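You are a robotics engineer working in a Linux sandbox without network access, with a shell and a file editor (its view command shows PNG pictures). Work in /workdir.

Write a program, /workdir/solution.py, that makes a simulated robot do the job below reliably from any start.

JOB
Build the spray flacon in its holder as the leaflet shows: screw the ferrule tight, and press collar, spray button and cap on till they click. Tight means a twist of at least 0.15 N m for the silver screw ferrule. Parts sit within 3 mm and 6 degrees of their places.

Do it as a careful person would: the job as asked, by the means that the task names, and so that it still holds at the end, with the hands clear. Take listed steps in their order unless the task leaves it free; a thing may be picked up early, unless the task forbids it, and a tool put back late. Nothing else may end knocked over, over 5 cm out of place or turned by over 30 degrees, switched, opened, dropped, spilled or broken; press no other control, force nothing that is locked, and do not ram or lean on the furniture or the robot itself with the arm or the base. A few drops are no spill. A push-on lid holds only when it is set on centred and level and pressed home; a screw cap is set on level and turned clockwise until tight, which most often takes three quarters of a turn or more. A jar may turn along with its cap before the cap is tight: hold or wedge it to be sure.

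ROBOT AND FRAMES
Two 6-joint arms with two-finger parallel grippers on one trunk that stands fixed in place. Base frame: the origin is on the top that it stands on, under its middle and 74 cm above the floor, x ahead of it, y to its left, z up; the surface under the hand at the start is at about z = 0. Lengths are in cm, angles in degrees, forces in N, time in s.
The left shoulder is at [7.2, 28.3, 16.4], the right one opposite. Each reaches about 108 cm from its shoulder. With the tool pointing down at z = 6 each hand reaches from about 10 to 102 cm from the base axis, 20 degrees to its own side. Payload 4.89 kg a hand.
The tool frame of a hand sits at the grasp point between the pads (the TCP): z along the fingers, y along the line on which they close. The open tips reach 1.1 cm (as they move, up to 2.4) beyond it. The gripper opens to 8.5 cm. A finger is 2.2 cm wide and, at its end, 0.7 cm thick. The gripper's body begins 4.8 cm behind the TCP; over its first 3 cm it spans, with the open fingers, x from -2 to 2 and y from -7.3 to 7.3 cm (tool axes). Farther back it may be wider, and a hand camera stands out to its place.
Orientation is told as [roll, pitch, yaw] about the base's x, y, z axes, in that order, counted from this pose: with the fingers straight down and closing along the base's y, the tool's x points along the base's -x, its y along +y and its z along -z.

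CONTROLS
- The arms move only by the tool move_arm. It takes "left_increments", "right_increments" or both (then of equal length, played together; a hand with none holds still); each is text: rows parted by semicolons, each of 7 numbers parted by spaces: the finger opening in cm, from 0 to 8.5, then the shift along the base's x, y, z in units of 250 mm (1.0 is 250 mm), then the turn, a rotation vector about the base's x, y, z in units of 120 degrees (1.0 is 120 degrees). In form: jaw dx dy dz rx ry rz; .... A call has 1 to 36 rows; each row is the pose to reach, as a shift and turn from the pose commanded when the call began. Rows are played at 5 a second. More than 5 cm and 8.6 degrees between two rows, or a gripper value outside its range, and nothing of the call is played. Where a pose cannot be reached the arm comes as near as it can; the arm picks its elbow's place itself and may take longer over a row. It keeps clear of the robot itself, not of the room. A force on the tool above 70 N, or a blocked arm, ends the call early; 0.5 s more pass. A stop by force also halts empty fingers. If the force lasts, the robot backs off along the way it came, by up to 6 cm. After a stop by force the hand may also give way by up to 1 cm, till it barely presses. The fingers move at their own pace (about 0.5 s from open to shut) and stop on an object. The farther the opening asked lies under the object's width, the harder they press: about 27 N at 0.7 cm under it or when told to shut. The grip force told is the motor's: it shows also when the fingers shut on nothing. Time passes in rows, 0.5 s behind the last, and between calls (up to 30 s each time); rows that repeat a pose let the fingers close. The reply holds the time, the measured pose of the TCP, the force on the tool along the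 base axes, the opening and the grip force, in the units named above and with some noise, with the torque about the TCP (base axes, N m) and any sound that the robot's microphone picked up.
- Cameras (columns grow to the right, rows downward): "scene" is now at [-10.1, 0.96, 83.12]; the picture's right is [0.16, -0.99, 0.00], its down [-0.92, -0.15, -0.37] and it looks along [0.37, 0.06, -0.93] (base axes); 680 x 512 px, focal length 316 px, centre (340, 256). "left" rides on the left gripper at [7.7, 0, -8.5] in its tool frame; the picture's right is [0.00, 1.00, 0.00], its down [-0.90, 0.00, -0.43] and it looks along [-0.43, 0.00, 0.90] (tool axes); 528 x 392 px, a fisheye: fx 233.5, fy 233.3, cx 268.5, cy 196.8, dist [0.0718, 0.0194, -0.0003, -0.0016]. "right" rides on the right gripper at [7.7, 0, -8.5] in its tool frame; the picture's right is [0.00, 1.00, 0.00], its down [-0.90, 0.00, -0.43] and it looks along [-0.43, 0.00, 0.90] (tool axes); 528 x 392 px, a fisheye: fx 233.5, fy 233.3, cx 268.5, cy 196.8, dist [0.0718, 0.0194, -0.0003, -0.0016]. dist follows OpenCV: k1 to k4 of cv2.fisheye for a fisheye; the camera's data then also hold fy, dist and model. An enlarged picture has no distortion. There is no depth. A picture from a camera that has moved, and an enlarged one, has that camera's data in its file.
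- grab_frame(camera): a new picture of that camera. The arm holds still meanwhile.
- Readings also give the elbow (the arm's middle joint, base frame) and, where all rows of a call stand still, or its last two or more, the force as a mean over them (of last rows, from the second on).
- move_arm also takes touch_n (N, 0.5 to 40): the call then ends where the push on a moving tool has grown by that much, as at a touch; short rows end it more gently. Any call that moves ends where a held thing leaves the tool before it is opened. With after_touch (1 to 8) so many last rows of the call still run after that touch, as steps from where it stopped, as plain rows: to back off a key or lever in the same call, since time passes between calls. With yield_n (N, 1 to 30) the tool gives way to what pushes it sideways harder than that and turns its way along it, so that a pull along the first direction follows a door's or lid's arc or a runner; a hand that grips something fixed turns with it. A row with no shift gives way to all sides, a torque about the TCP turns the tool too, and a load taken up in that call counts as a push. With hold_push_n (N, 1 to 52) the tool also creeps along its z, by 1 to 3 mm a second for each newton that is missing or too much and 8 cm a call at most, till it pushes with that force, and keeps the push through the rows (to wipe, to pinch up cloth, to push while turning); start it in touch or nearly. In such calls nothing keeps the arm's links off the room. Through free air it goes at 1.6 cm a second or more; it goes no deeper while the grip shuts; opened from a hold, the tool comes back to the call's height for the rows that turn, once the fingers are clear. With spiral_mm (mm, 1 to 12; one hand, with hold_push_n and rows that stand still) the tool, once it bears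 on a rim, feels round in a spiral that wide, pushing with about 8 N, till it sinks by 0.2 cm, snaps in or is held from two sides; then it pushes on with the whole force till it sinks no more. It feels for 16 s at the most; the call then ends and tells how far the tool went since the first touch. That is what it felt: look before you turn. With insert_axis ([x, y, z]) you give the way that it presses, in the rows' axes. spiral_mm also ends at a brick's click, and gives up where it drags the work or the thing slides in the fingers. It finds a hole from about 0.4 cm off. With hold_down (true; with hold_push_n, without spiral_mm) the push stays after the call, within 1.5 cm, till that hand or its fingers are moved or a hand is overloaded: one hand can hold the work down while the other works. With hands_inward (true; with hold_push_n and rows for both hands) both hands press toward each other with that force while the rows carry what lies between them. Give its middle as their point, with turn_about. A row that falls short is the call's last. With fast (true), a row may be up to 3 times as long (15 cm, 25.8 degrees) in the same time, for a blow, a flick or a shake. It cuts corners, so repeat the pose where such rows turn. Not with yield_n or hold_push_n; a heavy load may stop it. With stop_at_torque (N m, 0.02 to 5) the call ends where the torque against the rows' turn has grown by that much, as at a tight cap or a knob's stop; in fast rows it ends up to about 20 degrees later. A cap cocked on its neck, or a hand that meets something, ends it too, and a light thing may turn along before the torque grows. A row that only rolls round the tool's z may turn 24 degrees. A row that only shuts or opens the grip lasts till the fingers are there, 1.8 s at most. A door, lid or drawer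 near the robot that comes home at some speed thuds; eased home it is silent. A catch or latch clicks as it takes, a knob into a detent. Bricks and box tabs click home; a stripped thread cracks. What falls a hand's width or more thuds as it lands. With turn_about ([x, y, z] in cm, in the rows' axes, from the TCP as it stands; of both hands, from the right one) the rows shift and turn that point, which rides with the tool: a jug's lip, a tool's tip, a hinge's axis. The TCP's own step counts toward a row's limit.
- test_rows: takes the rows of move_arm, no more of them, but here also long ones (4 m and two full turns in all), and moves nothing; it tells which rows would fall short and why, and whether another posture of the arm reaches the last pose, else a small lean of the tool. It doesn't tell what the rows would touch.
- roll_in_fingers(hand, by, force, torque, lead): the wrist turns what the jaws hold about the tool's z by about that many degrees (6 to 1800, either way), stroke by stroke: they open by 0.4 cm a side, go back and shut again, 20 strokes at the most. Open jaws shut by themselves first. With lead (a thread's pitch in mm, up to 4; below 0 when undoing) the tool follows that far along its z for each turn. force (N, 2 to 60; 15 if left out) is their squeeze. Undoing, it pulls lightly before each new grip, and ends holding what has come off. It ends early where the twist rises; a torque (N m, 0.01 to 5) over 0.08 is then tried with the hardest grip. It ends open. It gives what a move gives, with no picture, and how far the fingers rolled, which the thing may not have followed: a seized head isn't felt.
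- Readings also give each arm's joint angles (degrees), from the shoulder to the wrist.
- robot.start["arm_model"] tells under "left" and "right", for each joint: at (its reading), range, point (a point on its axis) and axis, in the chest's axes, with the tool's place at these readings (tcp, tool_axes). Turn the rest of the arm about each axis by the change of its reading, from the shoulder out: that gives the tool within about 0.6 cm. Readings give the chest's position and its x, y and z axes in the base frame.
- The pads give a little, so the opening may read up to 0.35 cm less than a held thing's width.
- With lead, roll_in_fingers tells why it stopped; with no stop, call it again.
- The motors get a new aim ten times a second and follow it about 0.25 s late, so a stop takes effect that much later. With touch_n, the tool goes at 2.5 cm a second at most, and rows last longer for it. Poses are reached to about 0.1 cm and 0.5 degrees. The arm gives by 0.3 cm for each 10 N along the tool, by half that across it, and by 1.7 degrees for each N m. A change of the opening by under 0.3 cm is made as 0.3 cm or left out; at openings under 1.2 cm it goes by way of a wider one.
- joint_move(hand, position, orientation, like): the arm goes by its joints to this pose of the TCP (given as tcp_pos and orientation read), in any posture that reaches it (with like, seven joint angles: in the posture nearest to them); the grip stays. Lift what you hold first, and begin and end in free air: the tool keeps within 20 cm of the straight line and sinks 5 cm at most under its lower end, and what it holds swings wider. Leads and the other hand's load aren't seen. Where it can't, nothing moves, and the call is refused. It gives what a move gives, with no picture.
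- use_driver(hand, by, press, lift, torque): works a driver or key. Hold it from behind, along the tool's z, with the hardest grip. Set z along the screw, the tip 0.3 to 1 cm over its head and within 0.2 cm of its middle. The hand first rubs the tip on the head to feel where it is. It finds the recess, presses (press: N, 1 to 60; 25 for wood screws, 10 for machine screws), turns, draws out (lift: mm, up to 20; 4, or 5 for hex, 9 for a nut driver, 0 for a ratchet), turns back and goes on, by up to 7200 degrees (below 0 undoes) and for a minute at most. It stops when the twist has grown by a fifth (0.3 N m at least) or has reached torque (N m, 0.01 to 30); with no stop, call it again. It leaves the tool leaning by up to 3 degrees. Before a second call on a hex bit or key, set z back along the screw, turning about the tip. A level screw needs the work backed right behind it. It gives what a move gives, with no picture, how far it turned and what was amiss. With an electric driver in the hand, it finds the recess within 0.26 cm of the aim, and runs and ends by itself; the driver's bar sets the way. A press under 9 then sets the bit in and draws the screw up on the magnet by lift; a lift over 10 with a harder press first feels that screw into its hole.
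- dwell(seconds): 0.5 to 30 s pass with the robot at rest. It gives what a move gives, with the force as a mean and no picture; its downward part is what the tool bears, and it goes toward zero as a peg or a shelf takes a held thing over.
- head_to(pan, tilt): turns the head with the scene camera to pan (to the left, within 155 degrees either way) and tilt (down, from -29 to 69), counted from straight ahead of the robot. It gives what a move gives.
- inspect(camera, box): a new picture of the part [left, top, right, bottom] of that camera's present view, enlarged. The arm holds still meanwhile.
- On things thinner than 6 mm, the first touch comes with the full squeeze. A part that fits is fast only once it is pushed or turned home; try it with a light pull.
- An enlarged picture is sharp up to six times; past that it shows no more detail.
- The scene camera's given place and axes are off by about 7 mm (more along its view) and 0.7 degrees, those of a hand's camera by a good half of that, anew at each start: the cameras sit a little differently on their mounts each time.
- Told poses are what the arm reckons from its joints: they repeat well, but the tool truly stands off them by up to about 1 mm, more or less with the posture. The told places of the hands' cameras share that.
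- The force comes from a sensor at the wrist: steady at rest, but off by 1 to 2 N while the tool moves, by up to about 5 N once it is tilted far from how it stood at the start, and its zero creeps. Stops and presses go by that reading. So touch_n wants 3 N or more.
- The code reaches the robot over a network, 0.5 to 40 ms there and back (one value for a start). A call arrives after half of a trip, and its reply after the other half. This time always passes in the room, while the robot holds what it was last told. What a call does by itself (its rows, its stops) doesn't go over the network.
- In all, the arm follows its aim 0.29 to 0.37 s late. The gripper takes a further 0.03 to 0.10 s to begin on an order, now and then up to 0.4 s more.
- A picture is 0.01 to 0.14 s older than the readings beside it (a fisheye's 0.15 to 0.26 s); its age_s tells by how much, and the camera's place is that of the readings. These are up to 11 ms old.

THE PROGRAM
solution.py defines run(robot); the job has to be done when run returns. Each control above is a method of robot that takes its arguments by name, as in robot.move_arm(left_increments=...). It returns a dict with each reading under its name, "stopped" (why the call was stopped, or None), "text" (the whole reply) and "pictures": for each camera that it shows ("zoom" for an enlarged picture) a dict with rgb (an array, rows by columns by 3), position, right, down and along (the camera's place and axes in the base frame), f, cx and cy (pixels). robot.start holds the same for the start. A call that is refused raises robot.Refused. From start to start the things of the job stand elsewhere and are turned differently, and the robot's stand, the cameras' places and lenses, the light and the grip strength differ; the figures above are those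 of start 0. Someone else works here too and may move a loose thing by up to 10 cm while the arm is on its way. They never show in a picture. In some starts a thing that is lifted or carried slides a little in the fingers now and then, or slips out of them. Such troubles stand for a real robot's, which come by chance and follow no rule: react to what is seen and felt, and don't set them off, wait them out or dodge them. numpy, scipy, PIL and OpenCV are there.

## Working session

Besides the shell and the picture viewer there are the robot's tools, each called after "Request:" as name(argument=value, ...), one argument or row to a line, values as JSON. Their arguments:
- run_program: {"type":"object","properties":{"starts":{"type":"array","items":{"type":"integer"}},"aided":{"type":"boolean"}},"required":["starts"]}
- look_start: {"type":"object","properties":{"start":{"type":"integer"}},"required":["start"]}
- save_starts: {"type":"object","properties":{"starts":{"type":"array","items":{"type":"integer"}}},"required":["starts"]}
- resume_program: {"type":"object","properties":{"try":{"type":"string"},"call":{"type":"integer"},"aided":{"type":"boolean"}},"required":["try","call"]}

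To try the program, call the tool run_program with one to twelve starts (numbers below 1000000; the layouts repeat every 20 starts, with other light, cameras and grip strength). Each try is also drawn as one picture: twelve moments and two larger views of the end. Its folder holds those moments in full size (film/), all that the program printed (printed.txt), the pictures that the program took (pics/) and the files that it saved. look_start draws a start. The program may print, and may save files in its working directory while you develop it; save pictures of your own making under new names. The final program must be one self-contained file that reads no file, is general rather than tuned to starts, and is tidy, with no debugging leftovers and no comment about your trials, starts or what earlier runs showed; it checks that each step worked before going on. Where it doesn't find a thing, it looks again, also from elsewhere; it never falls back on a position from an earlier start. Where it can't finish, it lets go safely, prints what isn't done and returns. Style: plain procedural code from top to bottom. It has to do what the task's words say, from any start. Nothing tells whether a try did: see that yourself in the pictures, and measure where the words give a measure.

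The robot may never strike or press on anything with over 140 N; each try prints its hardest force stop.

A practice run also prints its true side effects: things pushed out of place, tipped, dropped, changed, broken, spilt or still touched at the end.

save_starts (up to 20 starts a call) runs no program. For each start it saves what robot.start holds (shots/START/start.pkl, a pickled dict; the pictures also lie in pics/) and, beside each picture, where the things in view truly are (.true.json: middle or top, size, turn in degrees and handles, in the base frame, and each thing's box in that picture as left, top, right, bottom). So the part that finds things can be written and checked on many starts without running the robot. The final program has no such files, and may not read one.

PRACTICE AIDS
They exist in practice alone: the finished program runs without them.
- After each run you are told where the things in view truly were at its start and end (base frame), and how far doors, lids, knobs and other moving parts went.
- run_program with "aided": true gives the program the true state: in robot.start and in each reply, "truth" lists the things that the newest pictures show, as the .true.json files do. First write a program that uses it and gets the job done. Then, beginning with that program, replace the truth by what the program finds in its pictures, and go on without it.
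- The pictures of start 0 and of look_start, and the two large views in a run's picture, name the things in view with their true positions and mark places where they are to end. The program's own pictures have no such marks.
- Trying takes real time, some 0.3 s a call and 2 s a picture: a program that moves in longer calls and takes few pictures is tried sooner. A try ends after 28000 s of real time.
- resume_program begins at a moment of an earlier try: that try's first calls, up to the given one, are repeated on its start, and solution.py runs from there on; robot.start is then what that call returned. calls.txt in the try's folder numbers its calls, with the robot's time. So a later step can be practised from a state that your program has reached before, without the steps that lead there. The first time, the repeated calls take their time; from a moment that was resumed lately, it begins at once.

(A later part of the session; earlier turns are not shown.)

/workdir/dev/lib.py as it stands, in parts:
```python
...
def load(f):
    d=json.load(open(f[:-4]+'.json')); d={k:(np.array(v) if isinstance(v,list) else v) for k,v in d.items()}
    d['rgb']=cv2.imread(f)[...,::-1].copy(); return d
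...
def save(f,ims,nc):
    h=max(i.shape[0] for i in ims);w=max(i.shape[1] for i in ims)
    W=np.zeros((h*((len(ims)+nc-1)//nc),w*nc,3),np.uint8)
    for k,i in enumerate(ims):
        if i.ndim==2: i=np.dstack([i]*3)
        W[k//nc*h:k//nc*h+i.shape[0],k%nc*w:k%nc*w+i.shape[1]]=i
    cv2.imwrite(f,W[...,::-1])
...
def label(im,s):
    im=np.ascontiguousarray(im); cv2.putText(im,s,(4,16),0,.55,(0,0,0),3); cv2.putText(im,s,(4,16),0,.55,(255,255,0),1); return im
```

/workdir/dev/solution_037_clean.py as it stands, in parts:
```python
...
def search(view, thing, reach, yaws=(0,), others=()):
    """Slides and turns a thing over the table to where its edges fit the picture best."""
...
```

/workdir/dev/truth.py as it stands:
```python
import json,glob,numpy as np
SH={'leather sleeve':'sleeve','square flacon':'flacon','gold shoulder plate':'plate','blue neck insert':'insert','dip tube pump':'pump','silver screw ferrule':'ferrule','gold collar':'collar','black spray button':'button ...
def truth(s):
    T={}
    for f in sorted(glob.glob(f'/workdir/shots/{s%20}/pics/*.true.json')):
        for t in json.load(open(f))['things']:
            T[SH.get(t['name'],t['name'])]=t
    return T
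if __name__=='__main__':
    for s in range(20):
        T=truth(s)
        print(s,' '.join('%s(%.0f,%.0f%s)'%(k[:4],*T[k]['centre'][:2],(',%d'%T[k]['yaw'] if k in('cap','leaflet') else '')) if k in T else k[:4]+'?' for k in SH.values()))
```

Request:
run_program(
  starts=[512,513,514,515,516,517,518,519,531,540,541,542],
)

```text
start 512: the program ran to its end; ended at 448 s after 243 calls; force stops 0; side effects: none; picture: runs/037_start512/film.png
truly, at the start (base frame, cm): leather sleeve middle [26.8, 19.3, 1.8], turned -24.0 degrees; square flacon middle [41.4, -0.8, 4.5], turned -44.0 degrees; gold shoulder plate middle [35.2, 32.4, 0.6], turned 159.0 degrees; blue neck insert middle [14.8, 19.3, 0.8], turned -160.0 degrees; dip tube pump middle [47.0, 25.5, 5.8], turned -90.0 degrees; silver screw ferrule middle [29.7, 9.3, 1.3], turned -80.0 degrees; gold collar middle [17.9, -14.9, 1.6], turned 132.0 degrees; black spray button middle [46.5, 10.2, 0.7], turned 162.0 degrees; walnut cap middle [49.6, -2.8, 1.9], turned 140.0 degrees; red hose coupling middle [42.9, 53.5, 0.8], turned -90.0 degrees; flacon leaflet middle [65.3, 10.3, 13.3], turned -90.0 degrees; red hose coupling middle [42.9, 63.5, 0.8], turned -90.0 degrees; blue hose coupling middle [42.9, 71.5, 0.8], turned -90.0 degrees
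truly, at the end (base frame, cm): leather sleeve middle [38.0, 11.5, 2.6], turned -91.0 degrees; square flacon middle [38.1, 11.5, 5.7], turned -91.0 degrees; gold shoulder plate middle [38.1, 11.6, 8.1], turned 89.0 degrees; blue neck insert middle [38.0, 11.6, 10.0], turned -161.0 degrees; dip tube pump middle [38.1, 11.6, 7.7], turned -91.0 degrees; silver screw ferrule middle [38.1, 11.5, 10.4], turned 147.0 degrees; gold collar middle [38.1, 11.5, 10.3], turned 14.0 degrees; black spray button middle [38.1, 11.6, 12.9], turned -88.0 degrees; walnut cap middle [38.1, 11.5, 11.8], turned 150.0 degrees; flacon leaflet middle [65.3, 10.3, 13.3], turned -90.0 degrees
The flacon is built.

start 513: the program ran to its end; ended at 382 s after 220 calls; force stops 0; side effects: none; picture: runs/037_start513/film.png
truly, at the start (base frame, cm): leather sleeve middle [25.6, -20.8, 1.8], turned 111.0 degrees; square flacon middle [23.1, 12.2, 4.5], turned 80.0 degrees; gold shoulder plate middle [10.4, -2.2, 0.6], turned 104.0 degrees; blue neck insert middle [29.4, 16.7, 0.8], turned -93.0 degrees; dip tube pump middle [42.0, 5.5, 5.8], turned -90.0 degrees; silver screw ferrule middle [32.0, -31.2, 1.3], turned 78.0 degrees; gold collar middle [26.2, 2.5, 1.6], turned -133.0 degrees; black spray button middle [25.4, -34.1, 0.7], turned 150.0 degrees; walnut cap middle [25.8, -40.6, 1.9], turned -63.0 degrees; flacon leaflet middle [57.8, -0.3, 13.3], turned -91.0 degrees; red hose coupling middle [37.9, 33.5, 0.8], turned -90.0 degrees
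truly, at the end (base frame, cm): leather sleeve middle [33.0, -8.5, 2.6], turned 89.0 degrees; square flacon middle [33.0, -8.6, 5.7], turned 89.0 degrees; gold shoulder plate middle [33.0, -8.6, 8.1], turned 89.0 degrees; blue neck insert middle [33.0, -8.6, 10.0], turned -94.0 degrees; dip tube pump middle [33.0, -8.6, 7.7], turned -93.0 degrees; silver screw ferrule middle [33.0, -8.6, 10.4], turned -73.0 degrees; gold collar middle [33.0, -8.6, 10.3], turned -132.0 degrees; black spray button middle [33.0, -8.6, 12.9], turned -90.0 degrees; walnut cap middle [33.0, -8.6, 11.8], turned -30.0 degrees; flacon leaflet middle [57.8, -0.3, 13.3], turned -91.0 degrees
The flacon is built.

start 514: the program ran to its end; ended at 419 s after 239 calls; force stops 0; side effects: none; picture: runs/037_start514/film.png
truly, at the start (base frame, cm): leather sleeve middle [30.8, 33.4, 1.8], turned 13.0 degrees; square flacon middle [38.8, 21.1, 4.5], turned 105.0 degrees; gold shoulder plate middle [30.2, 18.8, 0.6], turned -120.0 degrees; blue neck insert middle [19.0, -1.7, 0.8], turned -50.0 degrees; dip tube pump middle [47.0, 20.5, 5.8], turned -90.0 degrees; silver screw ferrule middle [26.7, 3.8, 1.3], turned -128.0 degrees; gold collar middle [45.6, 2.5, 1.6], turned -123.0 degrees; black spray button middle [34.1, -8.7, 0.7], turned -161.0 degrees; walnut cap middle [45.8, -9.9, 1.9], turned 58.0 degrees; flacon leaflet middle [64.4, 13.1, 13.3], turned -86.0 degrees; red hose coupling middle [42.9, 48.5, 0.8], turned -90.0 degrees; red hose coupling middle [42.9, 58.5, 0.8], turned -90.0 degrees; blue hose coupling middle [42.9, 66.5, 0.8], turned -90.0 degrees
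truly, at the end (base frame, cm): leather sleeve middle [38.0, 6.5, 2.6], turned 90.0 degrees; square flacon middle [38.1, 6.4, 5.7], turned 90.0 degrees; gold shoulder plate middle [38.0, 6.4, 8.1], turned -90.0 degrees; blue neck insert middle [38.1, 6.4, 10.0], turned -60.0 degrees; dip tube pump middle [38.1, 6.4, 7.7], turned -92.0 degrees; silver screw ferrule middle [38.1, 6.4, 10.4], turned -113.0 degrees; gold collar middle [38.1, 6.4, 10.3], turned -138.0 degrees; black spray button middle [38.1, 6.4, 12.9], turned -90.0 degrees; walnut cap middle [38.1, 6.4, 11.8], turned 30.0 degrees; flacon leaflet middle [64.4, 13.1, 13.3], turned -86.0 degrees
The flacon is built.

start 515: the program ran to its end; ended at 442 s after 238 calls; force stops 0; side effects: none; picture: runs/037_start515/film.png
truly, at the start (base frame, cm): leather sleeve middle [24.4, -14.9, 1.8], turned 127.0 degrees; square flacon middle [38.0, 6.7, 4.5], turned 108.0 degrees; gold shoulder plate middle [49.6, 18.8, 0.6], turned -88.0 degrees; blue neck insert middle [43.6, 17.4, 0.8], turned 96.0 degrees; dip tube pump middle [47.0, 5.5, 5.8], turned -90.0 degrees; silver screw ferrule middle [30.1, -31.1, 1.3], turned 86.0 degrees; gold collar middle [50.7, -23.5, 1.6], turned 46.0 degrees; black spray button middle [17.4, -15.4, 0.7], turned 152.0 degrees; walnut cap middle [42.5, -34.9, 1.9], turned -55.0 degrees; flacon leaflet middle [65.2, -17.7, 13.3], turned -91.0 degrees; red hose coupling middle [42.9, 33.5, 0.8], turned -90.0 degrees
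truly, at the end (base frame, cm): leather sleeve middle [38.0, -8.5, 2.6], turned 90.0 degrees; square flacon middle [38.1, -8.5, 5.7], turned 90.0 degrees; gold shoulder plate middle [38.1, -8.4, 8.1], turned -90.0 degrees; blue neck insert middle [38.1, -8.5, 10.0], turned 90.0 degrees; dip tube pump middle [38.1, -8.4, 7.7], turned -91.0 degrees; silver screw ferrule middle [38.1, -8.5, 10.4], turned -91.0 degrees; gold collar middle [38.1, -8.5, 10.3], turned 46.0 degrees; black spray button middle [38.1, -8.4, 12.9], turned -89.0 degrees; walnut cap middle [38.1, -8.5, 11.8], turned -90.0 degrees; flacon leaflet middle [65.2, -17.7, 13.3], turned -91.0 degrees
The flacon is built.

start 516: the program ran to its end; ended at 453 s after 265 calls; force stops 0; side effects: none; picture: runs/037_start516/film.png
truly, at the start (base frame, cm): leather sleeve middle [26.0, 16.6, 1.8], turned -57.0 degrees; square flacon middle [19.9, 7.9, 4.5], turned 74.0 degrees; gold shoulder plate middle [45.0, 6.8, 0.6], turned -167.0 degrees; blue neck insert middle [42.9, -1.0, 0.8], turned -127.0 degrees; dip tube pump middle [47.0, 0.5, 5.8], turned -90.0 degrees; silver screw ferrule middle [46.8, -28.1, 1.3], turned 163.0 degrees; gold collar middle [40.7, -25.3, 1.6], turned 12.0 degrees; black spray button middle [48.6, -14.9, 0.7], turned 100.0 degrees; walnut cap middle [21.6, -20.5, 1.9], turned 66.0 degrees; flacon leaflet middle [64.7, -11.9, 13.3], turned -90.0 degrees; red hose coupling middle [42.9, 28.5, 0.8], turned -90.0 degrees; red hose coupling middle [42.9, 38.5, 0.8], turned -90.0 degrees; blue hose coupling middle [42.9, 46.5, 0.8], turned -90.0 degrees
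truly, at the end (base frame, cm): leather sleeve middle [38.0, -13.5, 2.6], turned -91.0 degrees; square flacon middle [38.1, -13.5, 5.7], turned 89.0 degrees; gold shoulder plate middle [38.0, -13.5, 8.1], turned -91.0 degrees; blue neck insert middle [38.1, -13.6, 10.0], turned -131.0 degrees; dip tube pump middle [38.1, -13.6, 7.7], turned -94.0 degrees; silver screw ferrule middle [38.1, -13.5, 10.4], turned 100.0 degrees; gold collar middle [38.1, -13.5, 10.3], turned -3.0 degrees; black spray button middle [38.1, -13.6, 12.9], turned -89.0 degrees; walnut cap middle [38.1, -13.5, 11.8], turned 90.0 degrees; flacon leaflet middle [64.7, -11.9, 13.3], turned -90.0 degrees
The flacon is built.

start 517: the program ran to its end; ended at 433 s after 234 calls; force stops 1, the hardest at 70 N; side effects: none; picture: runs/037_start517/film.png
truly, at the start (base frame, cm): leather sleeve middle [23.7, -21.1, 1.8], turned 56.0 degrees; square flacon middle [19.8, 28.3, 4.5], turned -156.0 degrees; gold shoulder plate middle [9.0, -5.4, 0.6], turned 147.0 degrees; blue neck insert middle [16.4, 8.4, 0.8], turned 128.0 degrees; dip tube pump middle [37.0, 10.5, 5.8], turned -90.0 degrees; silver screw ferrule middle [37.7, 1.1, 1.3], turned -73.0 degrees; gold collar middle [32.5, -23.5, 1.6], turned 126.0 degrees; black spray button middle [42.6, -18.6, 0.7], turned 150.0 degrees; walnut cap middle [38.6, -11.0, 1.9], turned -108.0 degrees; flacon leaflet middle [55.6, -4.6, 13.3], turned -90.0 degrees
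truly, at the end (base frame, cm): leather sleeve middle [27.8, -3.6, 3.1], turned 90.0 degrees; square flacon middle [13.4, -5.6, 1.8], turned -92.0 degrees; gold shoulder plate middle [11.0, -5.5, 2.0], turned 88.0 degrees; dip tube pump middle [11.4, -5.5, 1.8], turned -92.0 degrees; silver screw ferrule middle [8.7, -5.4, 2.0], turned -91.0 degrees; gold collar middle [8.9, -5.4, 2.0], turned 91.0 degrees; black spray button middle [6.3, -5.3, 2.1], turned -92.0 degrees; walnut cap middle [38.6, -11.0, 1.9], turned -108.0 degrees
Stopped: the button is out of reach.
The button has slipped out of the fingers.
Not mounted: button, cap.

start 518: the program ran to its end; ended at 429 s after 236 calls; force stops 0; side effects: none; picture: runs/037_start518/film.png
truly, at the start (base frame, cm): leather sleeve middle [32.6, 18.3, 1.8], turned 80.0 degrees; square flacon middle [26.4, 24.1, 4.5], turned -71.0 degrees; gold shoulder plate middle [18.4, -0.4, 0.6], turned -89.0 degrees; blue neck insert middle [56.2, 15.5, 0.8], turned -132.0 degrees; dip tube pump middle [47.0, 15.5, 5.8], turned -90.0 degrees; silver screw ferrule middle [29.5, -1.3, 1.3], turned -50.0 degrees; gold collar middle [42.2, -9.7, 1.6], turned 153.0 degrees; black spray button middle [28.1, 7.6, 0.7], turned -116.0 degrees; walnut cap middle [16.2, -17.4, 1.9], turned -108.0 degrees; flacon leaflet middle [59.2, -9.5, 13.3], turned -84.0 degrees; red hose coupling middle [42.9, 43.5, 0.8], turned -90.0 degrees; red hose coupling middle [42.9, 53.5, 0.8], turned -90.0 degrees; blue hose coupling middle [42.9, 61.5, 0.8], turned -90.0 degrees
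truly, at the end (base frame, cm): leather sleeve middle [38.0, 1.5, 2.6], turned 89.0 degrees; square flacon middle [38.0, 1.6, 5.7], turned -91.0 degrees; gold shoulder plate middle [38.0, 1.6, 8.1], turned -91.0 degrees; blue neck insert middle [38.0, 1.6, 10.0], turned -165.0 degrees; dip tube pump middle [38.0, 1.6, 7.7], turned -90.0 degrees; silver screw ferrule middle [38.0, 1.6, 10.4], turned 176.0 degrees; gold collar middle [38.0, 1.6, 10.3], turned 138.0 degrees; walnut cap middle [38.0, 1.6, 11.8], turned -90.0 degrees; flacon leaflet middle [59.2, -9.5, 13.3], turned -84.0 degrees
The flacon is built.

start 519: the program ran to its end; ended at 1379 s after 737 calls; force stops 1, the hardest at 105 N; side effects: none; picture: runs/037_start519/film.png
truly, at the start (base frame, cm): leather sleeve middle [21.7, 30.3, 1.8], turned 11.0 degrees; square flacon middle [26.6, 15.1, 4.5], turned -19.0 degrees; gold shoulder plate middle [17.2, -2.1, 0.6], turned -123.0 degrees; blue neck insert middle [16.8, 8.0, 0.8], turned -40.0 degrees; dip tube pump middle [37.0, 20.5, 5.8], turned -90.0 degrees; silver screw ferrule middle [14.0, 16.5, 1.3], turned -161.0 degrees; gold collar middle [26.3, -6.8, 1.6], turned 77.0 degrees; black spray button middle [33.2, 18.5, 0.7], turned -136.0 degrees; walnut cap middle [11.2, -19.3, 1.9], turned -171.0 degrees; red hose coupling middle [32.9, 48.5, 0.8], turned -90.0 degrees; flacon leaflet middle [54.4, 7.2, 13.3], turned -90.0 degrees; red hose coupling middle [32.9, 58.5, 0.8], turned -90.0 degrees; blue hose coupling middle [32.9, 66.5, 0.8], turned -90.0 degrees
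truly, at the end (base frame, cm): leather sleeve middle [27.9, 6.4, 2.8], turned 90.0 degrees; square flacon middle [19.7, 11.1, 1.8], turned -170.0 degrees; gold shoulder plate middle [19.3, 13.5, 2.0], turned -170.0 degrees; blue neck insert middle [18.9, 15.4, 2.0], turned -167.0 degrees; dip tube pump middle [19.3, 13.1, 1.9], turned -169.0 degrees; silver screw ferrule middle [18.9, 15.7, 2.0], turned -170.0 degrees; gold collar middle [18.9, 15.6, 2.0], turned 9.0 degrees; black spray button middle [15.9, 6.0, 0.7], turned -90.0 degrees; walnut cap middle [11.2, -19.3, 1.9], turned -171.0 degrees; flacon leaflet middle [54.4, 7.2, 13.3], turned -90.0 degrees
The button has slipped out of the fingers.
Stopped: the button does not go on.
Not mounted: button, cap.

start 531: the program ran to its end; ended at 459 s after 248 calls; force stops 0; side effects: none; picture: runs/037_start531/film.png
truly, at the start (base frame, cm): leather sleeve middle [26.7, -6.2, 1.8], turned 56.0 degrees; square flacon middle [49.5, 27.4, 4.5], turned -28.0 degrees; gold shoulder plate middle [28.8, 17.6, 0.6], turned 27.0 degrees; blue neck insert middle [31.8, -13.0, 0.8], turned -172.0 degrees; dip tube pump middle [47.0, 15.5, 5.8], turned -90.0 degrees; silver screw ferrule middle [15.0, 16.0, 1.3], turned 155.0 degrees; gold collar middle [24.8, 9.8, 1.6], turned 131.0 degrees; black spray button middle [31.7, 11.5, 0.7], turned -89.0 degrees; walnut cap middle [29.7, -22.9, 1.9], turned 100.0 degrees; flacon leaflet middle [53.6, -10.3, 13.3], turned -101.0 degrees; red hose coupling middle [42.9, 43.5, 0.8], turned -90.0 degrees; red hose coupling middle [42.9, 53.5, 0.8], turned -90.0 degrees
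truly, at the end (base frame, cm): leather sleeve middle [38.0, 1.5, 2.6], turned 90.0 degrees; square flacon middle [38.0, 1.5, 5.7], turned -90.0 degrees; gold shoulder plate middle [38.0, 1.5, 8.1], turned 90.0 degrees; blue neck insert middle [38.0, 1.5, 10.0], turned -173.0 degrees; dip tube pump middle [38.0, 1.5, 7.7], turned -90.0 degrees; gold collar middle [38.0, 1.5, 10.3], turned 41.0 degrees; black spray button middle [38.0, 1.5, 12.9], turned -90.0 degrees; walnut cap middle [38.0, 1.5, 11.8], turned 30.0 degrees; flacon leaflet middle [53.6, -10.3, 13.3], turned -101.0 degrees
The flacon is built.

start 540: the program ran to its end; ended at 372 s after 208 calls; force stops 0; side effects: none; picture: runs/037_start540/film.png
truly, at the start (base frame, cm): leather sleeve middle [25.2, 13.1, 1.8], turned -178.0 degrees; square flacon middle [35.7, -6.0, 4.5], turned -8.0 degrees; gold shoulder plate middle [41.0, 0.1, 0.6], turned 173.0 degrees; blue neck insert middle [27.6, 18.5, 0.8], turned 151.0 degrees; dip tube pump middle [42.0, 20.5, 5.8], turned -90.0 degrees; silver screw ferrule middle [23.6, -8.2, 1.3], turned -94.0 degrees; gold collar middle [23.8, 0.2, 1.6], turned -23.0 degrees; black spray button middle [15.5, 6.0, 0.7], turned -8.0 degrees; walnut cap middle [37.0, -20.8, 1.9], turned 65.0 degrees; flacon leaflet middle [56.2, 7.8, 13.3], turned -90.0 degrees; red hose coupling middle [37.9, 48.5, 0.8], turned -90.0 degrees; red hose coupling middle [37.9, 58.5, 0.8], turned -90.0 degrees
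truly, at the end (base frame, cm): leather sleeve middle [33.0, 6.4, 2.6], turned -90.0 degrees; square flacon middle [33.0, 6.4, 5.7], turned -89.0 degrees; gold shoulder plate middle [33.1, 6.4, 8.1], turned 91.0 degrees; blue neck insert middle [33.1, 6.4, 10.0], turned 151.0 degrees; dip tube pump middle [33.0, 6.4, 7.7], turned -77.0 degrees; silver screw ferrule middle [33.0, 6.4, 10.4], turned 7.0 degrees; gold collar middle [33.0, 6.4, 10.3], turned -39.0 degrees; black spray button middle [33.0, 6.4, 12.9], turned -89.0 degrees; walnut cap middle [33.0, 6.4, 11.8], turned 90.0 degrees; flacon leaflet middle [56.2, 7.8, 13.3], turned -90.0 degrees
The flacon is built.

start 541: the program ran to its end; ended at 433 s after 237 calls; force stops 0; side effects: none; picture: runs/037_start541/film.png
truly, at the start (base frame, cm): leather sleeve middle [46.1, 37.5, 1.8], turned 71.0 degrees; square flacon middle [21.5, -1.4, 4.5], turned -118.0 degrees; gold shoulder plate middle [29.3, 29.9, 0.6], turned -38.0 degrees; dip tube pump middle [42.0, 20.5, 5.8], turned -90.0 degrees; silver screw ferrule middle [29.2, -19.9, 1.3], turned -104.0 degrees; gold collar middle [30.3, -4.9, 1.6], turned -10.0 degrees; black spray button middle [27.1, 21.9, 0.7], turned -46.0 degrees; walnut cap middle [35.8, -17.3, 1.9], turned 81.0 degrees; flacon leaflet middle [56.7, 6.8, 13.3], turned -95.0 degrees; red hose coupling middle [37.9, 48.5, 0.8], turned -90.0 degrees; red hose coupling middle [37.9, 58.5, 0.8], turned -90.0 degrees; blue hose coupling middle [37.9, 66.5, 0.8], turned -90.0 degrees
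truly, at the end (base frame, cm): leather sleeve middle [33.0, 6.5, 2.6], turned 90.0 degrees; square flacon middle [33.1, 6.5, 5.7], turned -90.0 degrees; gold shoulder plate middle [33.0, 6.5, 8.1], turned -90.0 degrees; dip tube pump middle [33.0, 6.6, 7.7], turned -92.0 degrees; gold collar middle [33.1, 6.5, 10.3], turned -10.0 degrees; black spray button middle [33.0, 6.6, 12.9], turned -90.0 degrees; walnut cap middle [33.1, 6.5, 11.8], turned 91.0 degrees; flacon leaflet middle [56.7, 6.8, 13.3], turned -95.0 degrees
The flacon is built.

start 542: the program ran to its end; ended at 494 s after 251 calls; force stops 0; side effects: none; picture: runs/037_start542/film.png
truly, at the start (base frame, cm): leather sleeve middle [22.4, 23.4, 1.8], turned 126.0 degrees; square flacon middle [28.1, 10.6, 4.5], turned 49.0 degrees; gold shoulder plate middle [19.3, 7.3, 0.6], turned 154.0 degrees; blue neck insert middle [27.4, -19.0, 0.8], turned -167.0 degrees; dip tube pump middle [37.0, 10.5, 5.8], turned -90.0 degrees; silver screw ferrule middle [32.4, -19.0, 1.3], turned 159.0 degrees; gold collar middle [8.6, -1.1, 1.6], turned 166.0 degrees; black spray button middle [18.1, -29.3, 0.7], turned -22.0 degrees; walnut cap middle [28.8, -40.7, 1.9], turned 44.0 degrees; flacon leaflet middle [49.9, -14.2, 13.3], turned -85.0 degrees; red hose coupling middle [32.9, 38.5, 0.8], turned -90.0 degrees
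truly, at the end (base frame, cm): leather sleeve middle [28.0, -3.5, 2.6], turned 90.0 degrees; square flacon middle [28.0, -3.4, 5.7], turned 90.0 degrees; gold shoulder plate middle [28.0, -3.4, 8.1], turned 90.0 degrees; blue neck insert middle [28.0, -3.4, 10.0], turned -151.0 degrees; dip tube pump middle [28.0, -3.4, 7.7], turned -90.0 degrees; silver screw ferrule middle [28.0, -3.4, 10.4], turned 105.0 degrees; gold collar middle [28.0, -3.4, 10.3], turned -177.0 degrees; black spray button middle [28.0, -3.4, 12.9], turned -88.0 degrees; walnut cap middle [28.0, -3.4, 11.8], turned -90.0 degrees; flacon leaflet middle [49.9, -14.2, 13.3], turned -85.0 degrees
The flacon is built.
```

View /workdir/runs/037_start517/film.png

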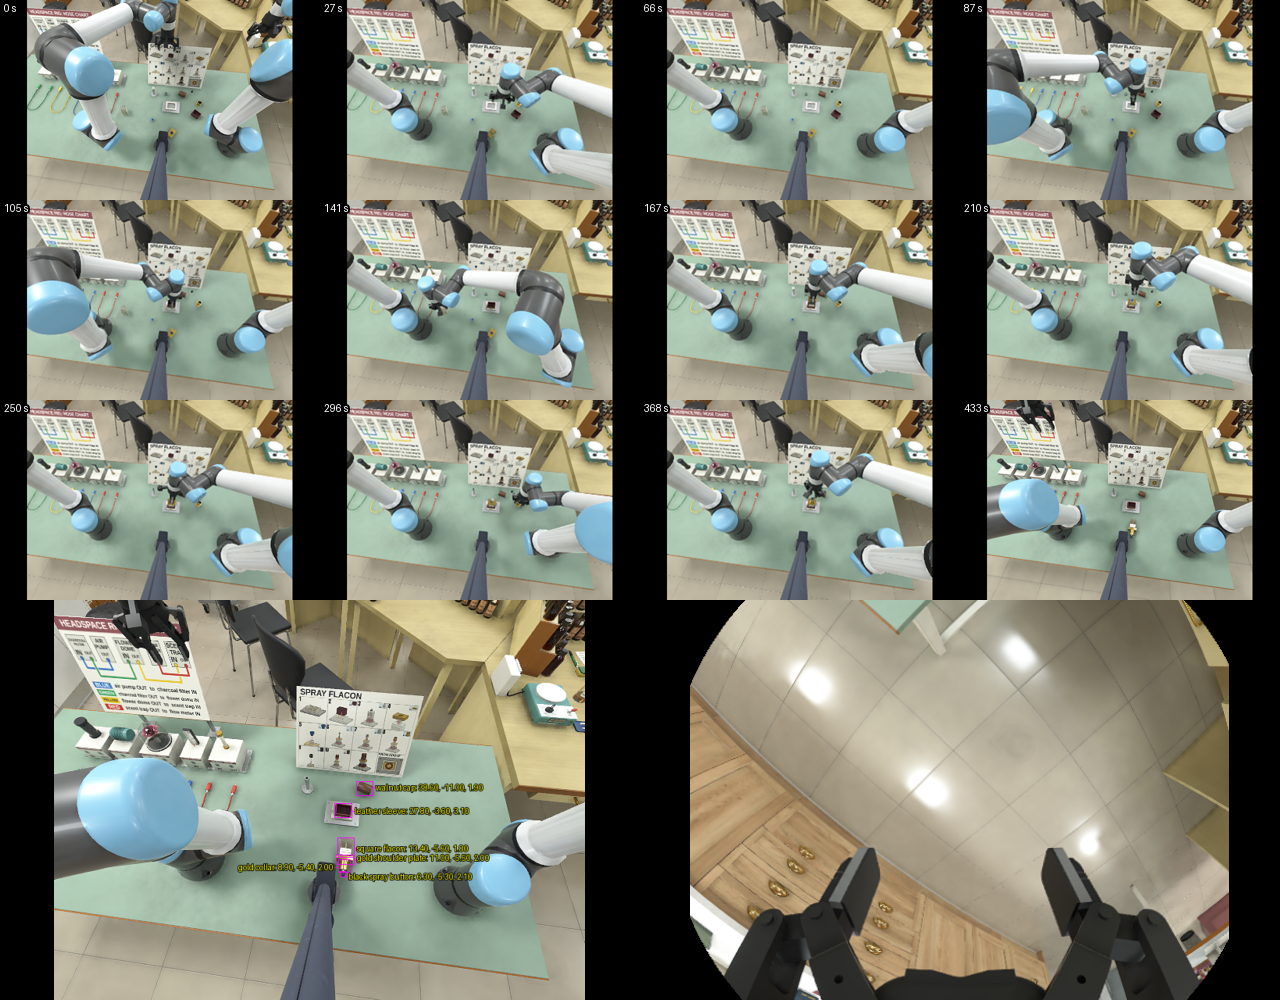

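```bash
cd /workdir; tail -48 runs/037_start517/calls.txt | tr '\n' ';'; echo; python - <<'E'
import glob,json,numpy as np
for d,lo,hi in (('037_start517',185,400),('037_start519',185,275)):
  for f in sorted(glob.glob(f'runs/{d}/pics/*_zoom.json')):
    if not lo<=int(f[-13:-10])<=hi: continue
    p=json.load(open(f)); a=np.array(p['along']); e=np.array(p['position'])
    print(f[-13:-10],round(p['f']),e.round(1),a.round(2),(e+a*(0.7-e[2])/a[2]).round(1))
  print()
E
```

```text
187 358.0 s move_arm;188 358.0 s inspect;189 359.6 s move_arm;190 360.9 s move_arm;191 362.0 s test_rows;192 363.5 s move_arm;193 363.5 s inspect;194 363.8 s inspect;195 364.0 s test_rows;196 368.1 s move_arm;197 368.1 s inspect;198 369.3 s test_rows;199 371.4 s move_arm;200 373.1 s move_arm;201 373.1 s inspect;202 374.5 s move_arm;203 375.4 s move_arm;204 376.9 s move_arm;205 377.0 s inspect;206 378.6 s move_arm;207 381.0 s move_arm;208 381.0 s inspect;209 382.2 s move_arm;210 382.3 s inspect;211 384.3 s move_arm;212 386.3 s move_arm;213 388.8 s move_arm;214 389.9 s move_arm;215 393.4 s test_rows;216 395.2 s move_arm;217 395.2 s test_rows;218 397.1 s move_arm;219 397.2 s inspect;220 400.1 s move_arm;221 406.7 s move_arm;222 411.3 s move_arm;223 411.4 s test_rows;224 411.5 s test_rows;225 411.6 s test_rows;226 416.9 s move_arm;227 421.4 s move_arm;228 421.5 s test_rows;229 421.5 s test_rows;230 426.0 s move_arm;231 431.4 s move_arm;232 431.4 s test_rows;233 431.5 s test_rows;234 432.6 s move_arm;
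191 830 [35.6 -3.6 24.8] [-0.43  0.   -0.9 ] [24.3 -3.5  0.7]
194 491 [ 35.8 -22.6  15.2] [ 0.37  0.22 -0.9 ] [ 41.8 -19.1   0.7]
195 1368 [ 35.8 -22.6  15.2] [ 0.37  0.22 -0.9 ] [ 41.8 -19.1   0.7]
198 1359 [ 49.2 -22.5  21.2] [-0.38  0.21 -0.9 ] [ 40.5 -17.7   0.7]
203 1374 [ 42.5 -26.5  17.3] [-0.    0.43 -0.9 ] [ 42.5 -18.6   0.7]
206 1368 [ 35.9 -14.9  15.4] [ 0.37 -0.21 -0.9 ] [ 41.9 -18.3   0.7]
209 1340 [ 49.1 -14.9  27.3] [-0.37 -0.21 -0.9 ] [ 38.1 -21.2   0.7]
214 1340 [ 36.  -14.9  11.3] [ 0.37 -0.21 -0.9 ] [ 40.4 -17.4   0.7]
218 1340 [ 27.6 -11.3  25.7] [ 0.02  0.44 -0.9 ] [28.2  0.8  0.7]
221 1340 [ 27.6 -11.2  23.6] [ 0.02  0.43 -0.9 ] [28.2 -0.4  0.7]
226 491 [ 27.9 -11.3  27.6] [ 0.    0.43 -0.9 ] [27.9  1.5  0.7]
227 1370 [ 27.9 -11.3  27.6] [ 0.    0.43 -0.9 ] [27.9  1.5  0.7]
231 1368 [21.4  0.2 27.6] [ 0.37 -0.21 -0.9 ] [32.4 -6.2  0.7]
235 1340 [20.3 -3.7 23.8] [ 0.43 -0.   -0.9 ] [31.3 -3.7  0.7]
239 1340 [20.4 -3.9 25.8] [ 0.43  0.02 -0.9 ] [32.2 -3.4  0.7]
242 1340 [20.4 -4.  23.8] [ 0.43  0.02 -0.9 ] [31.4 -3.5  0.7]
244 1340 [20.4 -3.7 23.8] [ 0.43  0.   -0.9 ] [31.4 -3.6  0.7]
254 372 [ 8.2 -5.8 36.5] [ 0.43  0.01 -0.9 ] [25.2 -5.6  0.7]

185 932 [35.8  6.5 25.6] [-0.43  0.01 -0.9 ] [23.8  6.6  0.7]
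192 832 [35.7  6.5 24.8] [-0.43  0.   -0.9 ] [24.2  6.5  0.7]
196 491 [40.  22.3 15.3] [-0.37 -0.21 -0.9 ] [34.  18.9  0.7]
200 495 [33.3 10.8 17.3] [-0.    0.43 -0.9 ] [33.3 18.7  0.7]
201 1372 [33.3 10.8 17.3] [-0.    0.43 -0.9 ] [33.3 18.7  0.7]
204 1372 [40.  22.2 17.3] [-0.38 -0.21 -0.9 ] [33.1 18.3  0.7]
208 1372 [40.  14.6 17.3] [-0.37  0.21 -0.9 ] [33.1 18.6  0.7]
212 1374 [26.7 14.6 17.3] [ 0.37  0.21 -0.9 ] [33.5 18.5  0.7]
215 1372 [33.3 26.1 17.3] [-0.   -0.43 -0.9 ] [33.3 18.2  0.7]
219 1338 [26.7 14.6 11.3] [ 0.37  0.22 -0.9 ] [31.1 17.2  0.7]
224 1340 [26.1 -0.9 25.6] [ 0.12  0.42 -0.9 ] [29.2 10.7  0.7]
227 1340 [26.3 -0.9 23.5] [ 0.11  0.42 -0.9 ] [29.1  9.7  0.7]
232 491 [30.1 -0.9 27.6] [-0.11  0.41 -0.9 ] [26.9 11.4  0.7]
233 1370 [30.1 -0.9 27.7] [-0.11  0.41 -0.9 ] [26.9 11.4  0.7]
236 1370 [20.8  8.5 27.6] [ 0.42 -0.11 -0.9 ] [33.2  5.2  0.7]
241 1338 [20.5  6.5 23.7] [ 0.43  0.   -0.9 ] [31.5  6.6  0.7]
245 1340 [20.5  6.4 25.8] [ 0.43  0.01 -0.9 ] [32.5  6.6  0.7]
248 1344 [20.5  6.2 23.8] [ 0.43  0.02 -0.9 ] [31.5  6.7  0.7]
258 370 [ 6.8  6.2 36.5] [ 0.43  0.   -0.9 ] [24.1  6.2  0.7]
265 493 [10.2 -0.7 15.4] [ 0.01  0.42 -0.91] [10.3  6.2  0.7]
269 490 [ 3.9 10.8 15.4] [ 0.36 -0.22 -0.9 ] [9.8 7.2 0.7]
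272 489 [ 3.   7.3 15.4] [ 0.42 -0.05 -0.9 ] [9.8 6.4 0.7]
274 794 [-1.   7.8 15.3] [ 0.42 -0.05 -0.9 ] [5.8 6.9 0.7]
```

```bash
cd /workdir && python - <<'E'
exec(open('/workdir/dev/lib.py').read())
ims=[]
for d,ns in (('037_start517',(218,221,227,231,235,239,242,244)),('037_start519',(224,227,233,236,241,245,248,258))):
    for n in ns:
        im=cv2.imread(f'runs/{d}/pics/{n}_zoom.png')[...,::-1]
        ims.append(label(cv2.resize(im,(330,330),interpolation=cv2.INTER_AREA),f'{d[-3:]} {n}'))
save('pics/show.png',ims,4)
E
sed -n 180,232p runs/037_start519/calls.txt | tr '\n' ';'; cat dev/hooks.py | head -50
```

```text
180 334.2 s test_rows;181 338.7 s move_arm;182 338.8 s inspect;183 340.1 s test_rows;184 344.9 s move_arm;185 346.5 s move_arm;186 346.5 s inspect;187 348.0 s move_arm;188 348.9 s move_arm;189 351.8 s move_arm;190 351.8 s inspect;191 353.5 s move_arm;192 356.0 s move_arm;193 356.1 s inspect;194 358.1 s move_arm;195 359.4 s move_arm;196 360.6 s test_rows;197 362.7 s move_arm;198 362.8 s inspect;199 362.9 s inspect;200 363.1 s test_rows;201 367.2 s move_arm;202 367.2 s inspect;203 368.6 s test_rows;204 370.3 s move_arm;205 372.0 s move_arm;206 372.0 s inspect;207 373.4 s move_arm;208 374.3 s move_arm;209 375.8 s move_arm;210 375.8 s inspect;211 377.4 s move_arm;212 379.8 s move_arm;213 379.8 s inspect;214 381.9 s move_arm;215 384.0 s move_arm;216 386.6 s move_arm;217 387.6 s move_arm;218 390.6 s test_rows;219 392.5 s move_arm;220 392.6 s test_rows;221 394.6 s move_arm;222 394.7 s inspect;223 398.2 s move_arm;224 405.2 s move_arm;225 409.8 s move_arm;226 409.8 s test_rows;227 415.6 s move_arm;228 415.6 s inspect;229 419.3 s test_rows;230 419.4 s test_rows;231 424.0 s move_arm;232 424.0 s inspect;

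# ================= DEV HOOKS =================
import pickle, time, sys, traceback
np.set_printoptions(suppress=True, linewidth=250, precision=2)
LOG = []
def _t(): return '%6.1f' % STATE['reply'].get('t', 0)
def _say(*a): print(_t(), *a)
def _fmt(x):
    if isinstance(x, tuple) and len(x) == 3 and isinstance(x[0], str) and isinstance(x[2], np.ndarray) and x[2].ndim == 2:
        return '%s@%s y%.1f t%.1f' % (x[0], np.round(x[1], 2), yaw_of(x), np.degrees(np.arccos(np.clip(x[2][2, 2], -1, 1))))
    if isinstance(x, list) and len(x) > 3: return '[..]'
    if isinstance(x, (tuple, list)): return '(' + ', '.join(map(_fmt, x)) + ')'
    if isinstance(x, (float, np.floating)): return '%.2f' % x
    if isinstance(x, dict): return 'view'
    return str(x)
def _trace(name, args=False):
    f = globals()[name]
    def g(*a, **k):
        r = f(*a, **k)
        _say(name, _fmt(a) if args else '', '->', _fmt(r))
        return r
    globals()[name] = g
_move = move
def move(path=(), **k):
    n0 = STATE.get('calls', 0)
    r = _move(path, **k); R = STATE['reply']; h = STATE['hand']
    extra = [l[:200] for l in R['text'].split('\n') if not l.startswith(('t:', 'left_', 'right_', 'chest', 'head ', 'left joints', 'right joints', 'truth', 'stops so far'))]
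    extra = [l.replace('the force on the tool changed by as much as was asked', 'TOUCH').replace("the commanded pose now lies on the row's line, as far along as the tool got", '') for l in extra]
    _say('   mv', h[0], np.array(path[-1]) if len(path) else '', {a: b for a, b in k.items() if a not in ('hold', 'step', 'swing')}, '' if r else 'STOP', R[h + '_tcp_pos'], R[h + '_orientation'], 'F', R[h + '_wrist_force'], 'T', R[h + '_torque'][2], 'w', R[h + '_grip_width'], R[h + '_grip_force'], extra or '')
    return r
_look = look
def look(point, half):
    v = _look(point, half)
    LOG.append(dict(who=sys._getframe(2 if sys._getframe(1).f_code.co_name == 'close_look' else 1).f_code.co_name, told=v['told'], f=v['f'], centre=v['centre'], mount=arm()['mount'], hand=STATE['hand'], tool=measured(), width=float(reading('grip_width')),
                    things=dict(THINGS), held=STATE['held'], built=list(STATE['built']), lean=STATE['lean'], t=STATE['reply']['t'], truth=STATE.get('truth')))
    near = sorted(STATE.get('truth') or [], key=lambda t: np.linalg.norm(np.subtract(t['centre'], point)[:2]))[:1] if LOG[-1]['who'] == 'approach' else []
    _say('look #%d' % (len(LOG) - 1), LOG[-1]['who'], *[(t['name'], t['centre'], t['tilt']) for t in near])
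    return v
_refine = refine
def refine(view, thing, *a, **k):
    r = _refine(view, thing, *a, **k); who = sys._getframe(1).f_code.co_name
    who = sys._getframe(2).f_code.co_name if who == 'locate' else who
    if who not in ('detect', 'fit_mount', 'likeliest_rest', 'settled', 'sight', '<listcomp>', 'measure_in_hand', 'between_fingers_'): _say('   refine', who, '%.2f' % r[0], _fmt(r[1]), 'd', r[1][1] - thing[1])
    return r
_reachable = reachable
def reachable(path):
    r = _reachable(path)
    if not r: _say('   unreachable', STATE['hand'], path[-1])
    return r
```

View /workdir/pics/show.png

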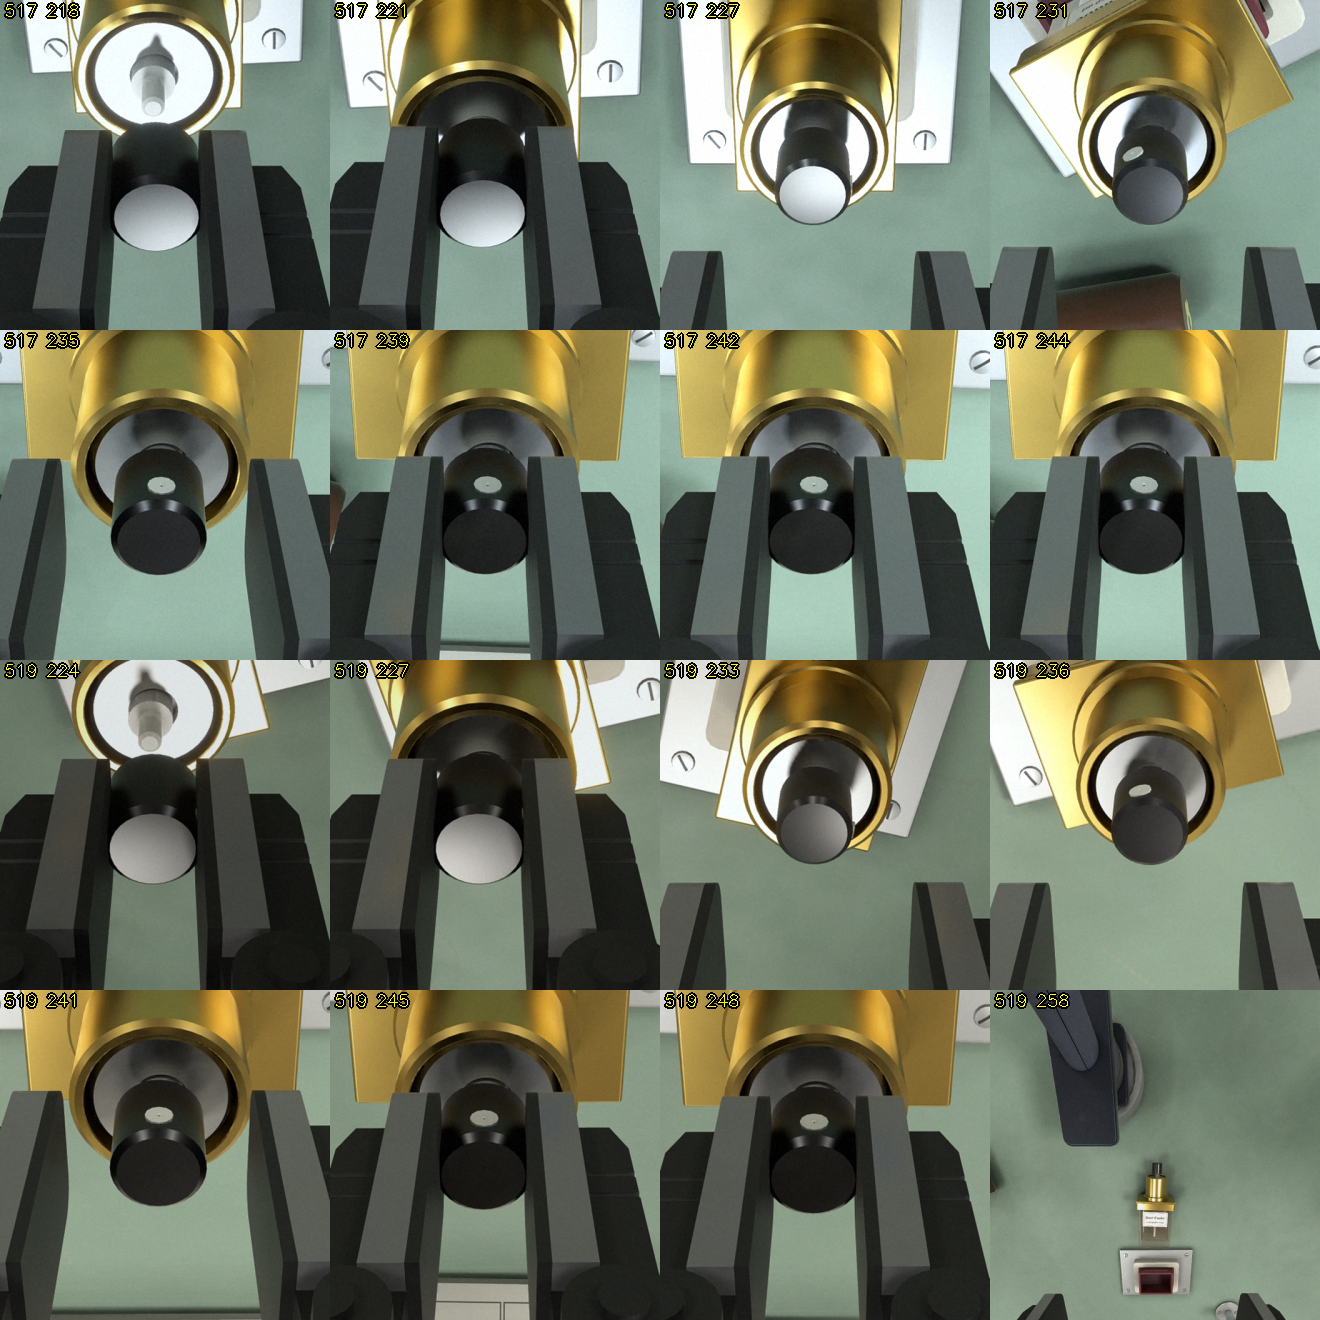

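```bash
cd /workdir && python - <<'E'
import glob,re,collections
C=collections.Counter(); ex={}
for f in sorted(glob.glob('runs/0[23]*/trace.txt')):
    L=open(f).read().split('\n'); cur=None; pend=[]
    for i,l in enumerate(L):
        m=re.search(r'in hand (\w+)@',l)
        if m: cur=m.group(1)
        if 'heard: snap' in l or 'heard: click' in l:
            t=re.search(r"'touch_n': (\d+)",l)
            k=(cur,t.group(1) if t else 'other'); C[k]+=1; ex.setdefault(k,[]).append((f,i))
for k in sorted(C,key=str): print(k,C[k],ex[k][-2:])
n=0
for f in sorted(glob.glob('runs/0[23]*/trace.txt')):
    s=open(f).read()
    if re.search(r'turn_to_front\s+-> False',s): print('turn_to_front False',f)
    if re.search(r'press_home\s+-> False',s): print('press_home False',f)
E
```

```text
('button', '14') 46 [('runs/034_start426/trace.txt', 334), ('runs/035_start421/trace.txt', 422)]
('button', '5') 20 [('runs/034_start419/trace.txt', 368), ('runs/034_start431/trace.txt', 495)]
('cap', '14') 45 [('runs/034_start420/trace.txt', 576), ('runs/034_start426/trace.txt', 397)]
('cap', '5') 3 [('runs/032_start204/trace.txt', 445), ('runs/034_start402/trace.txt', 455)]
('cap', '9') 14 [('runs/034_start431/trace.txt', 602), ('runs/035_start421/trace.txt', 511)]
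('collar', '24') 71 [('runs/034_start431/trace.txt', 457), ('runs/035_start421/trace.txt', 378)]
```

```bash
cd /workdir && python - <<'E'
import glob,re
# for each early click: in-hand lines with true yaw before/after
for f in sorted(glob.glob('runs/0[23]*/trace.txt')):
    L=open(f).read().split('\n'); cur=None
    for i,l in enumerate(L):
        m=re.search(r'in hand (\w+)@',l)
        if m: cur=m.group(1); last=l
        if ('heard: snap' in l or 'heard: click' in l) and cur in('button','cap') and re.search(r"'touch_n': [59]\}",l):
            out=[]
            def tr(x):
                m=re.search(r'y(-?[\d.]+) t.*\], \d+, (-?[\d.]+)\)',x); return '%s/%s'%m.groups() if m else '?'
            out.append('before '+tr(last)); 
            for x in L[i+1:]:
                if 'in hand' in x: out.append(tr(x))
                elif ' mv ' in x and 'touch' not in x: out.append('mv T'+re.search(r' T (\S+)',x).group(1))
                if 'turn_to_front' in x or 'put_on' in x: break
            print(f[5:17],cur,re.search(r"'touch_n': (\d+)",l).group(1),re.search(r"F (\[.*?\])",l).group(1),' '.join(out))
E
sed -n 360,378p runs/034_start419/trace.txt | cut -c1-260
```

```text
020_start52/ button 5 [0.1, -0.2, -1.2] before ?
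022_start55/ button 5 [0.7, -0.8, -1.2] before ?
024_start78/ cap 9 [-0.4, 0.8, -0.3] before ?
024_start85/ button 5 [-0.8, -0.3, -2.3] before ?
025_start74/ button 5 [0.0, 0.1, -1.7] before ?
026_start69/ button 5 [-0.6, -0.1, -1.9] before ?
026_start71/ cap 9 [0.1, 0.3, -0.5] before ?
026_start77/ cap 9 [0.2, -0.4, -0.9] before ?
027_start117 cap 5 [0.0, 0.4, -0.8] before -1.0/-151.0 -0.8/-151.0
027_start119 button 5 [0.4, 0.6, -0.7] before -179.3/-88.0 -179.2/-88.0
028_start120 button 5 [0.5, -1.0, -1.2] before 179.0/-91.0 179.5/-91.0
028_start125 cap 9 [-0.7, 0.5, -0.8] before -1.6/28.0 -2.0/28.0
028_start131 cap 9 [0.2, -0.1, -1.1] before -0.0/30.0 -0.0/30.0
028_start132 button 5 [0.4, -0.2, -0.9] before 177.2/-92.0 178.3/-91.0
028_start133 button 5 [0.2, 0.2, -0.7] before -179.5/-89.0 -179.9/-90.0
028_start134 button 5 [-0.5, -0.1, -1.2] before 180.0/-91.0 -180.0/-91.0
031_start303 button 5 [0.2, 0.6, -0.9] before -179.1/-89.0 179.7/-90.0
031_start303 cap 9 [0.5, -0.6, -0.6] before -0.1/-30.0 0.1/-30.0
032_start204 cap 5 [-1.0, 1.4, -1.9] before -0.1/-90.0 -0.2/-90.0
032_start211 button 5 [0.0, -0.4, -1.1] before -178.4/-89.0 179.7/-90.0
032_start215 button 5 [0.5, -0.4, -0.6] before 180.0/-89.0 -179.7/-89.0
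033_start400 cap 9 [0.0, -0.2, -0.5] before 0.0/90.0 0.4/90.0
033_start403 button 5 [-0.8, -0.5, -0.5] before -179.4/-90.0 -179.5/-90.0
033_start403 cap 9 [-0.6, 0.4, -1.2] before 0.0/150.0 0.1/150.0
033_start405 button 5 [0.0, -0.4, -0.4] before 174.9/-94.0 -179.6/-89.0
033_start405 cap 9 [-1.0, -0.3, -0.9] before 0.1/-30.0 0.4/-30.0
033_start409 button 5 [-0.4, 0.0, -1.5] before -173.3/-85.0 179.0/-92.0
033_start414 button 5 [-0.3, 1.0, -2.6] before -179.4/-90.0 -180.0/-90.0
033_start414 cap 9 [-0.4, 0.7, -1.4] before -0.3/30.0 -0.5/30.0
034_start402 cap 5 [0.7, 0.5, -0.8] before -0.9/-151.0 0.0/-150.0
034_start415 button 5 [0.2, -0.9, -0.8] before -177.6/-88.0 -179.4/-91.0
034_start417 cap 9 [0.2, 0.5, -0.6] before 0.6/-150.0 -0.4/-151.0
034_start419 button 5 [-0.4, -0.6, -1.1] before -179.7/-90.0 -179.3/-90.0
034_start423 cap 9 [0.1, 0.0, -0.6] before 0.8/-30.0 -0.0/-30.0
034_start431 button 5 [0.5, 0.4, 0.1] before -179.5/-89.0 -179.8/-90.0
034_start431 cap 9 [0.5, -0.2, -1.1] before -0.2/90.0 -0.5/90.0
035_start421 cap 9 [-0.9, -0.3, -0.9] before 0.3/90.0 0.1/90.0
 393.9    refine between_fingers 0.90 button@[28.02  6.44 13.06] y179.1 t0.0 d [0.02 0.01 0.  ]
 393.9 between_fingers (button@[28.    6.47 13.06] y179.1 t0.0) -> button@[28.02  6.44 13.06] y179.1 t0.0
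 395.3    mv r  {'jaw': 0}  [28.01, 6.49, 15.29] [-0.1, -0.1, -0.1] F [-0.5, -0.3, 0.6] T 0.0 w 1.4 33.2 
 396.2    mv r [28.    6.47 16.75 -0.    0.  ] {}  [28.01, 6.48, 16.73] [-0.1, -0.1, -0.1] F [-0.6, -0.2, -0.2] T -0.01 w 1.4 33.1 
 396.2 pick_up (button) -> True
 397.7    mv r [27.93  6.46 17.29  0.97  0.  ] {}  [27.91, 6.47, 17.29] [0.0, -0.1, 1.0] F [-0.4, 0.2, -0.4] T 0.0 w 1.4 32.6 
 397.7 look #61 measure_in_hand
 397.7    in hand button@[27.92  6.49 15.04] y-179.7 t0.1 d [-0.    0.02 -0.02] dyaw 0.2 above 2.18 [([27.9, 6.5, 15.0], 0, -90.0)]
 399.4    mv r [27.93  6.44 17.29  0.82  0.  ] {}  [27.91, 6.47, 17.29] [0.0, -0.1, 1.0] F [-0.4, 0.1, -0.4] T 0.0 w 1.4 33.3 
 401.8    mv r [27.93  6.44 14.71  0.82  0.  ] {'touch_n': 5} STOP [27.94, 6.46, 15.18] [-0.1, -0.2, 1.0] F [-0.4, -0.6, -1.1] T -0.01 w 1.4 32.8 ['heard: snap', 'stopped in row 9 (right hand): TOUCH; ']
 401.8 sink (button) -> True
 401.8 find_seat (button, 0.82) -> True
 401.8 look #62 measure_in_hand
 401.8    in hand button@[27.95  6.47 12.96] y-179.3 t0.1 d [ 0.   -0.    0.03] dyaw 0.3 above 0.10 [([28.0, 6.5, 12.9], 0, -90.0)]
 401.8 turn_to_front (button) -> True
 401.8 press_home () -> True
 401.8 put_on (button) -> True
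 403.3    mv r  {'jaw': 2.78}  [27.93, 6.49, 15.28] [-0.1, -0.1, 1.0] F [-0.3, -0.2, 0.0] T -0.01 w 2.76 0.0 
 404.6    mv r [27.93  6.44 19.68  0.82  0.  ] {}  [27.93, 6.49, 19.84] [0.1, 0.2, 1.0] F [0.0, 0.3, 0.0] T -0.02 w 2.76 0.1 
```

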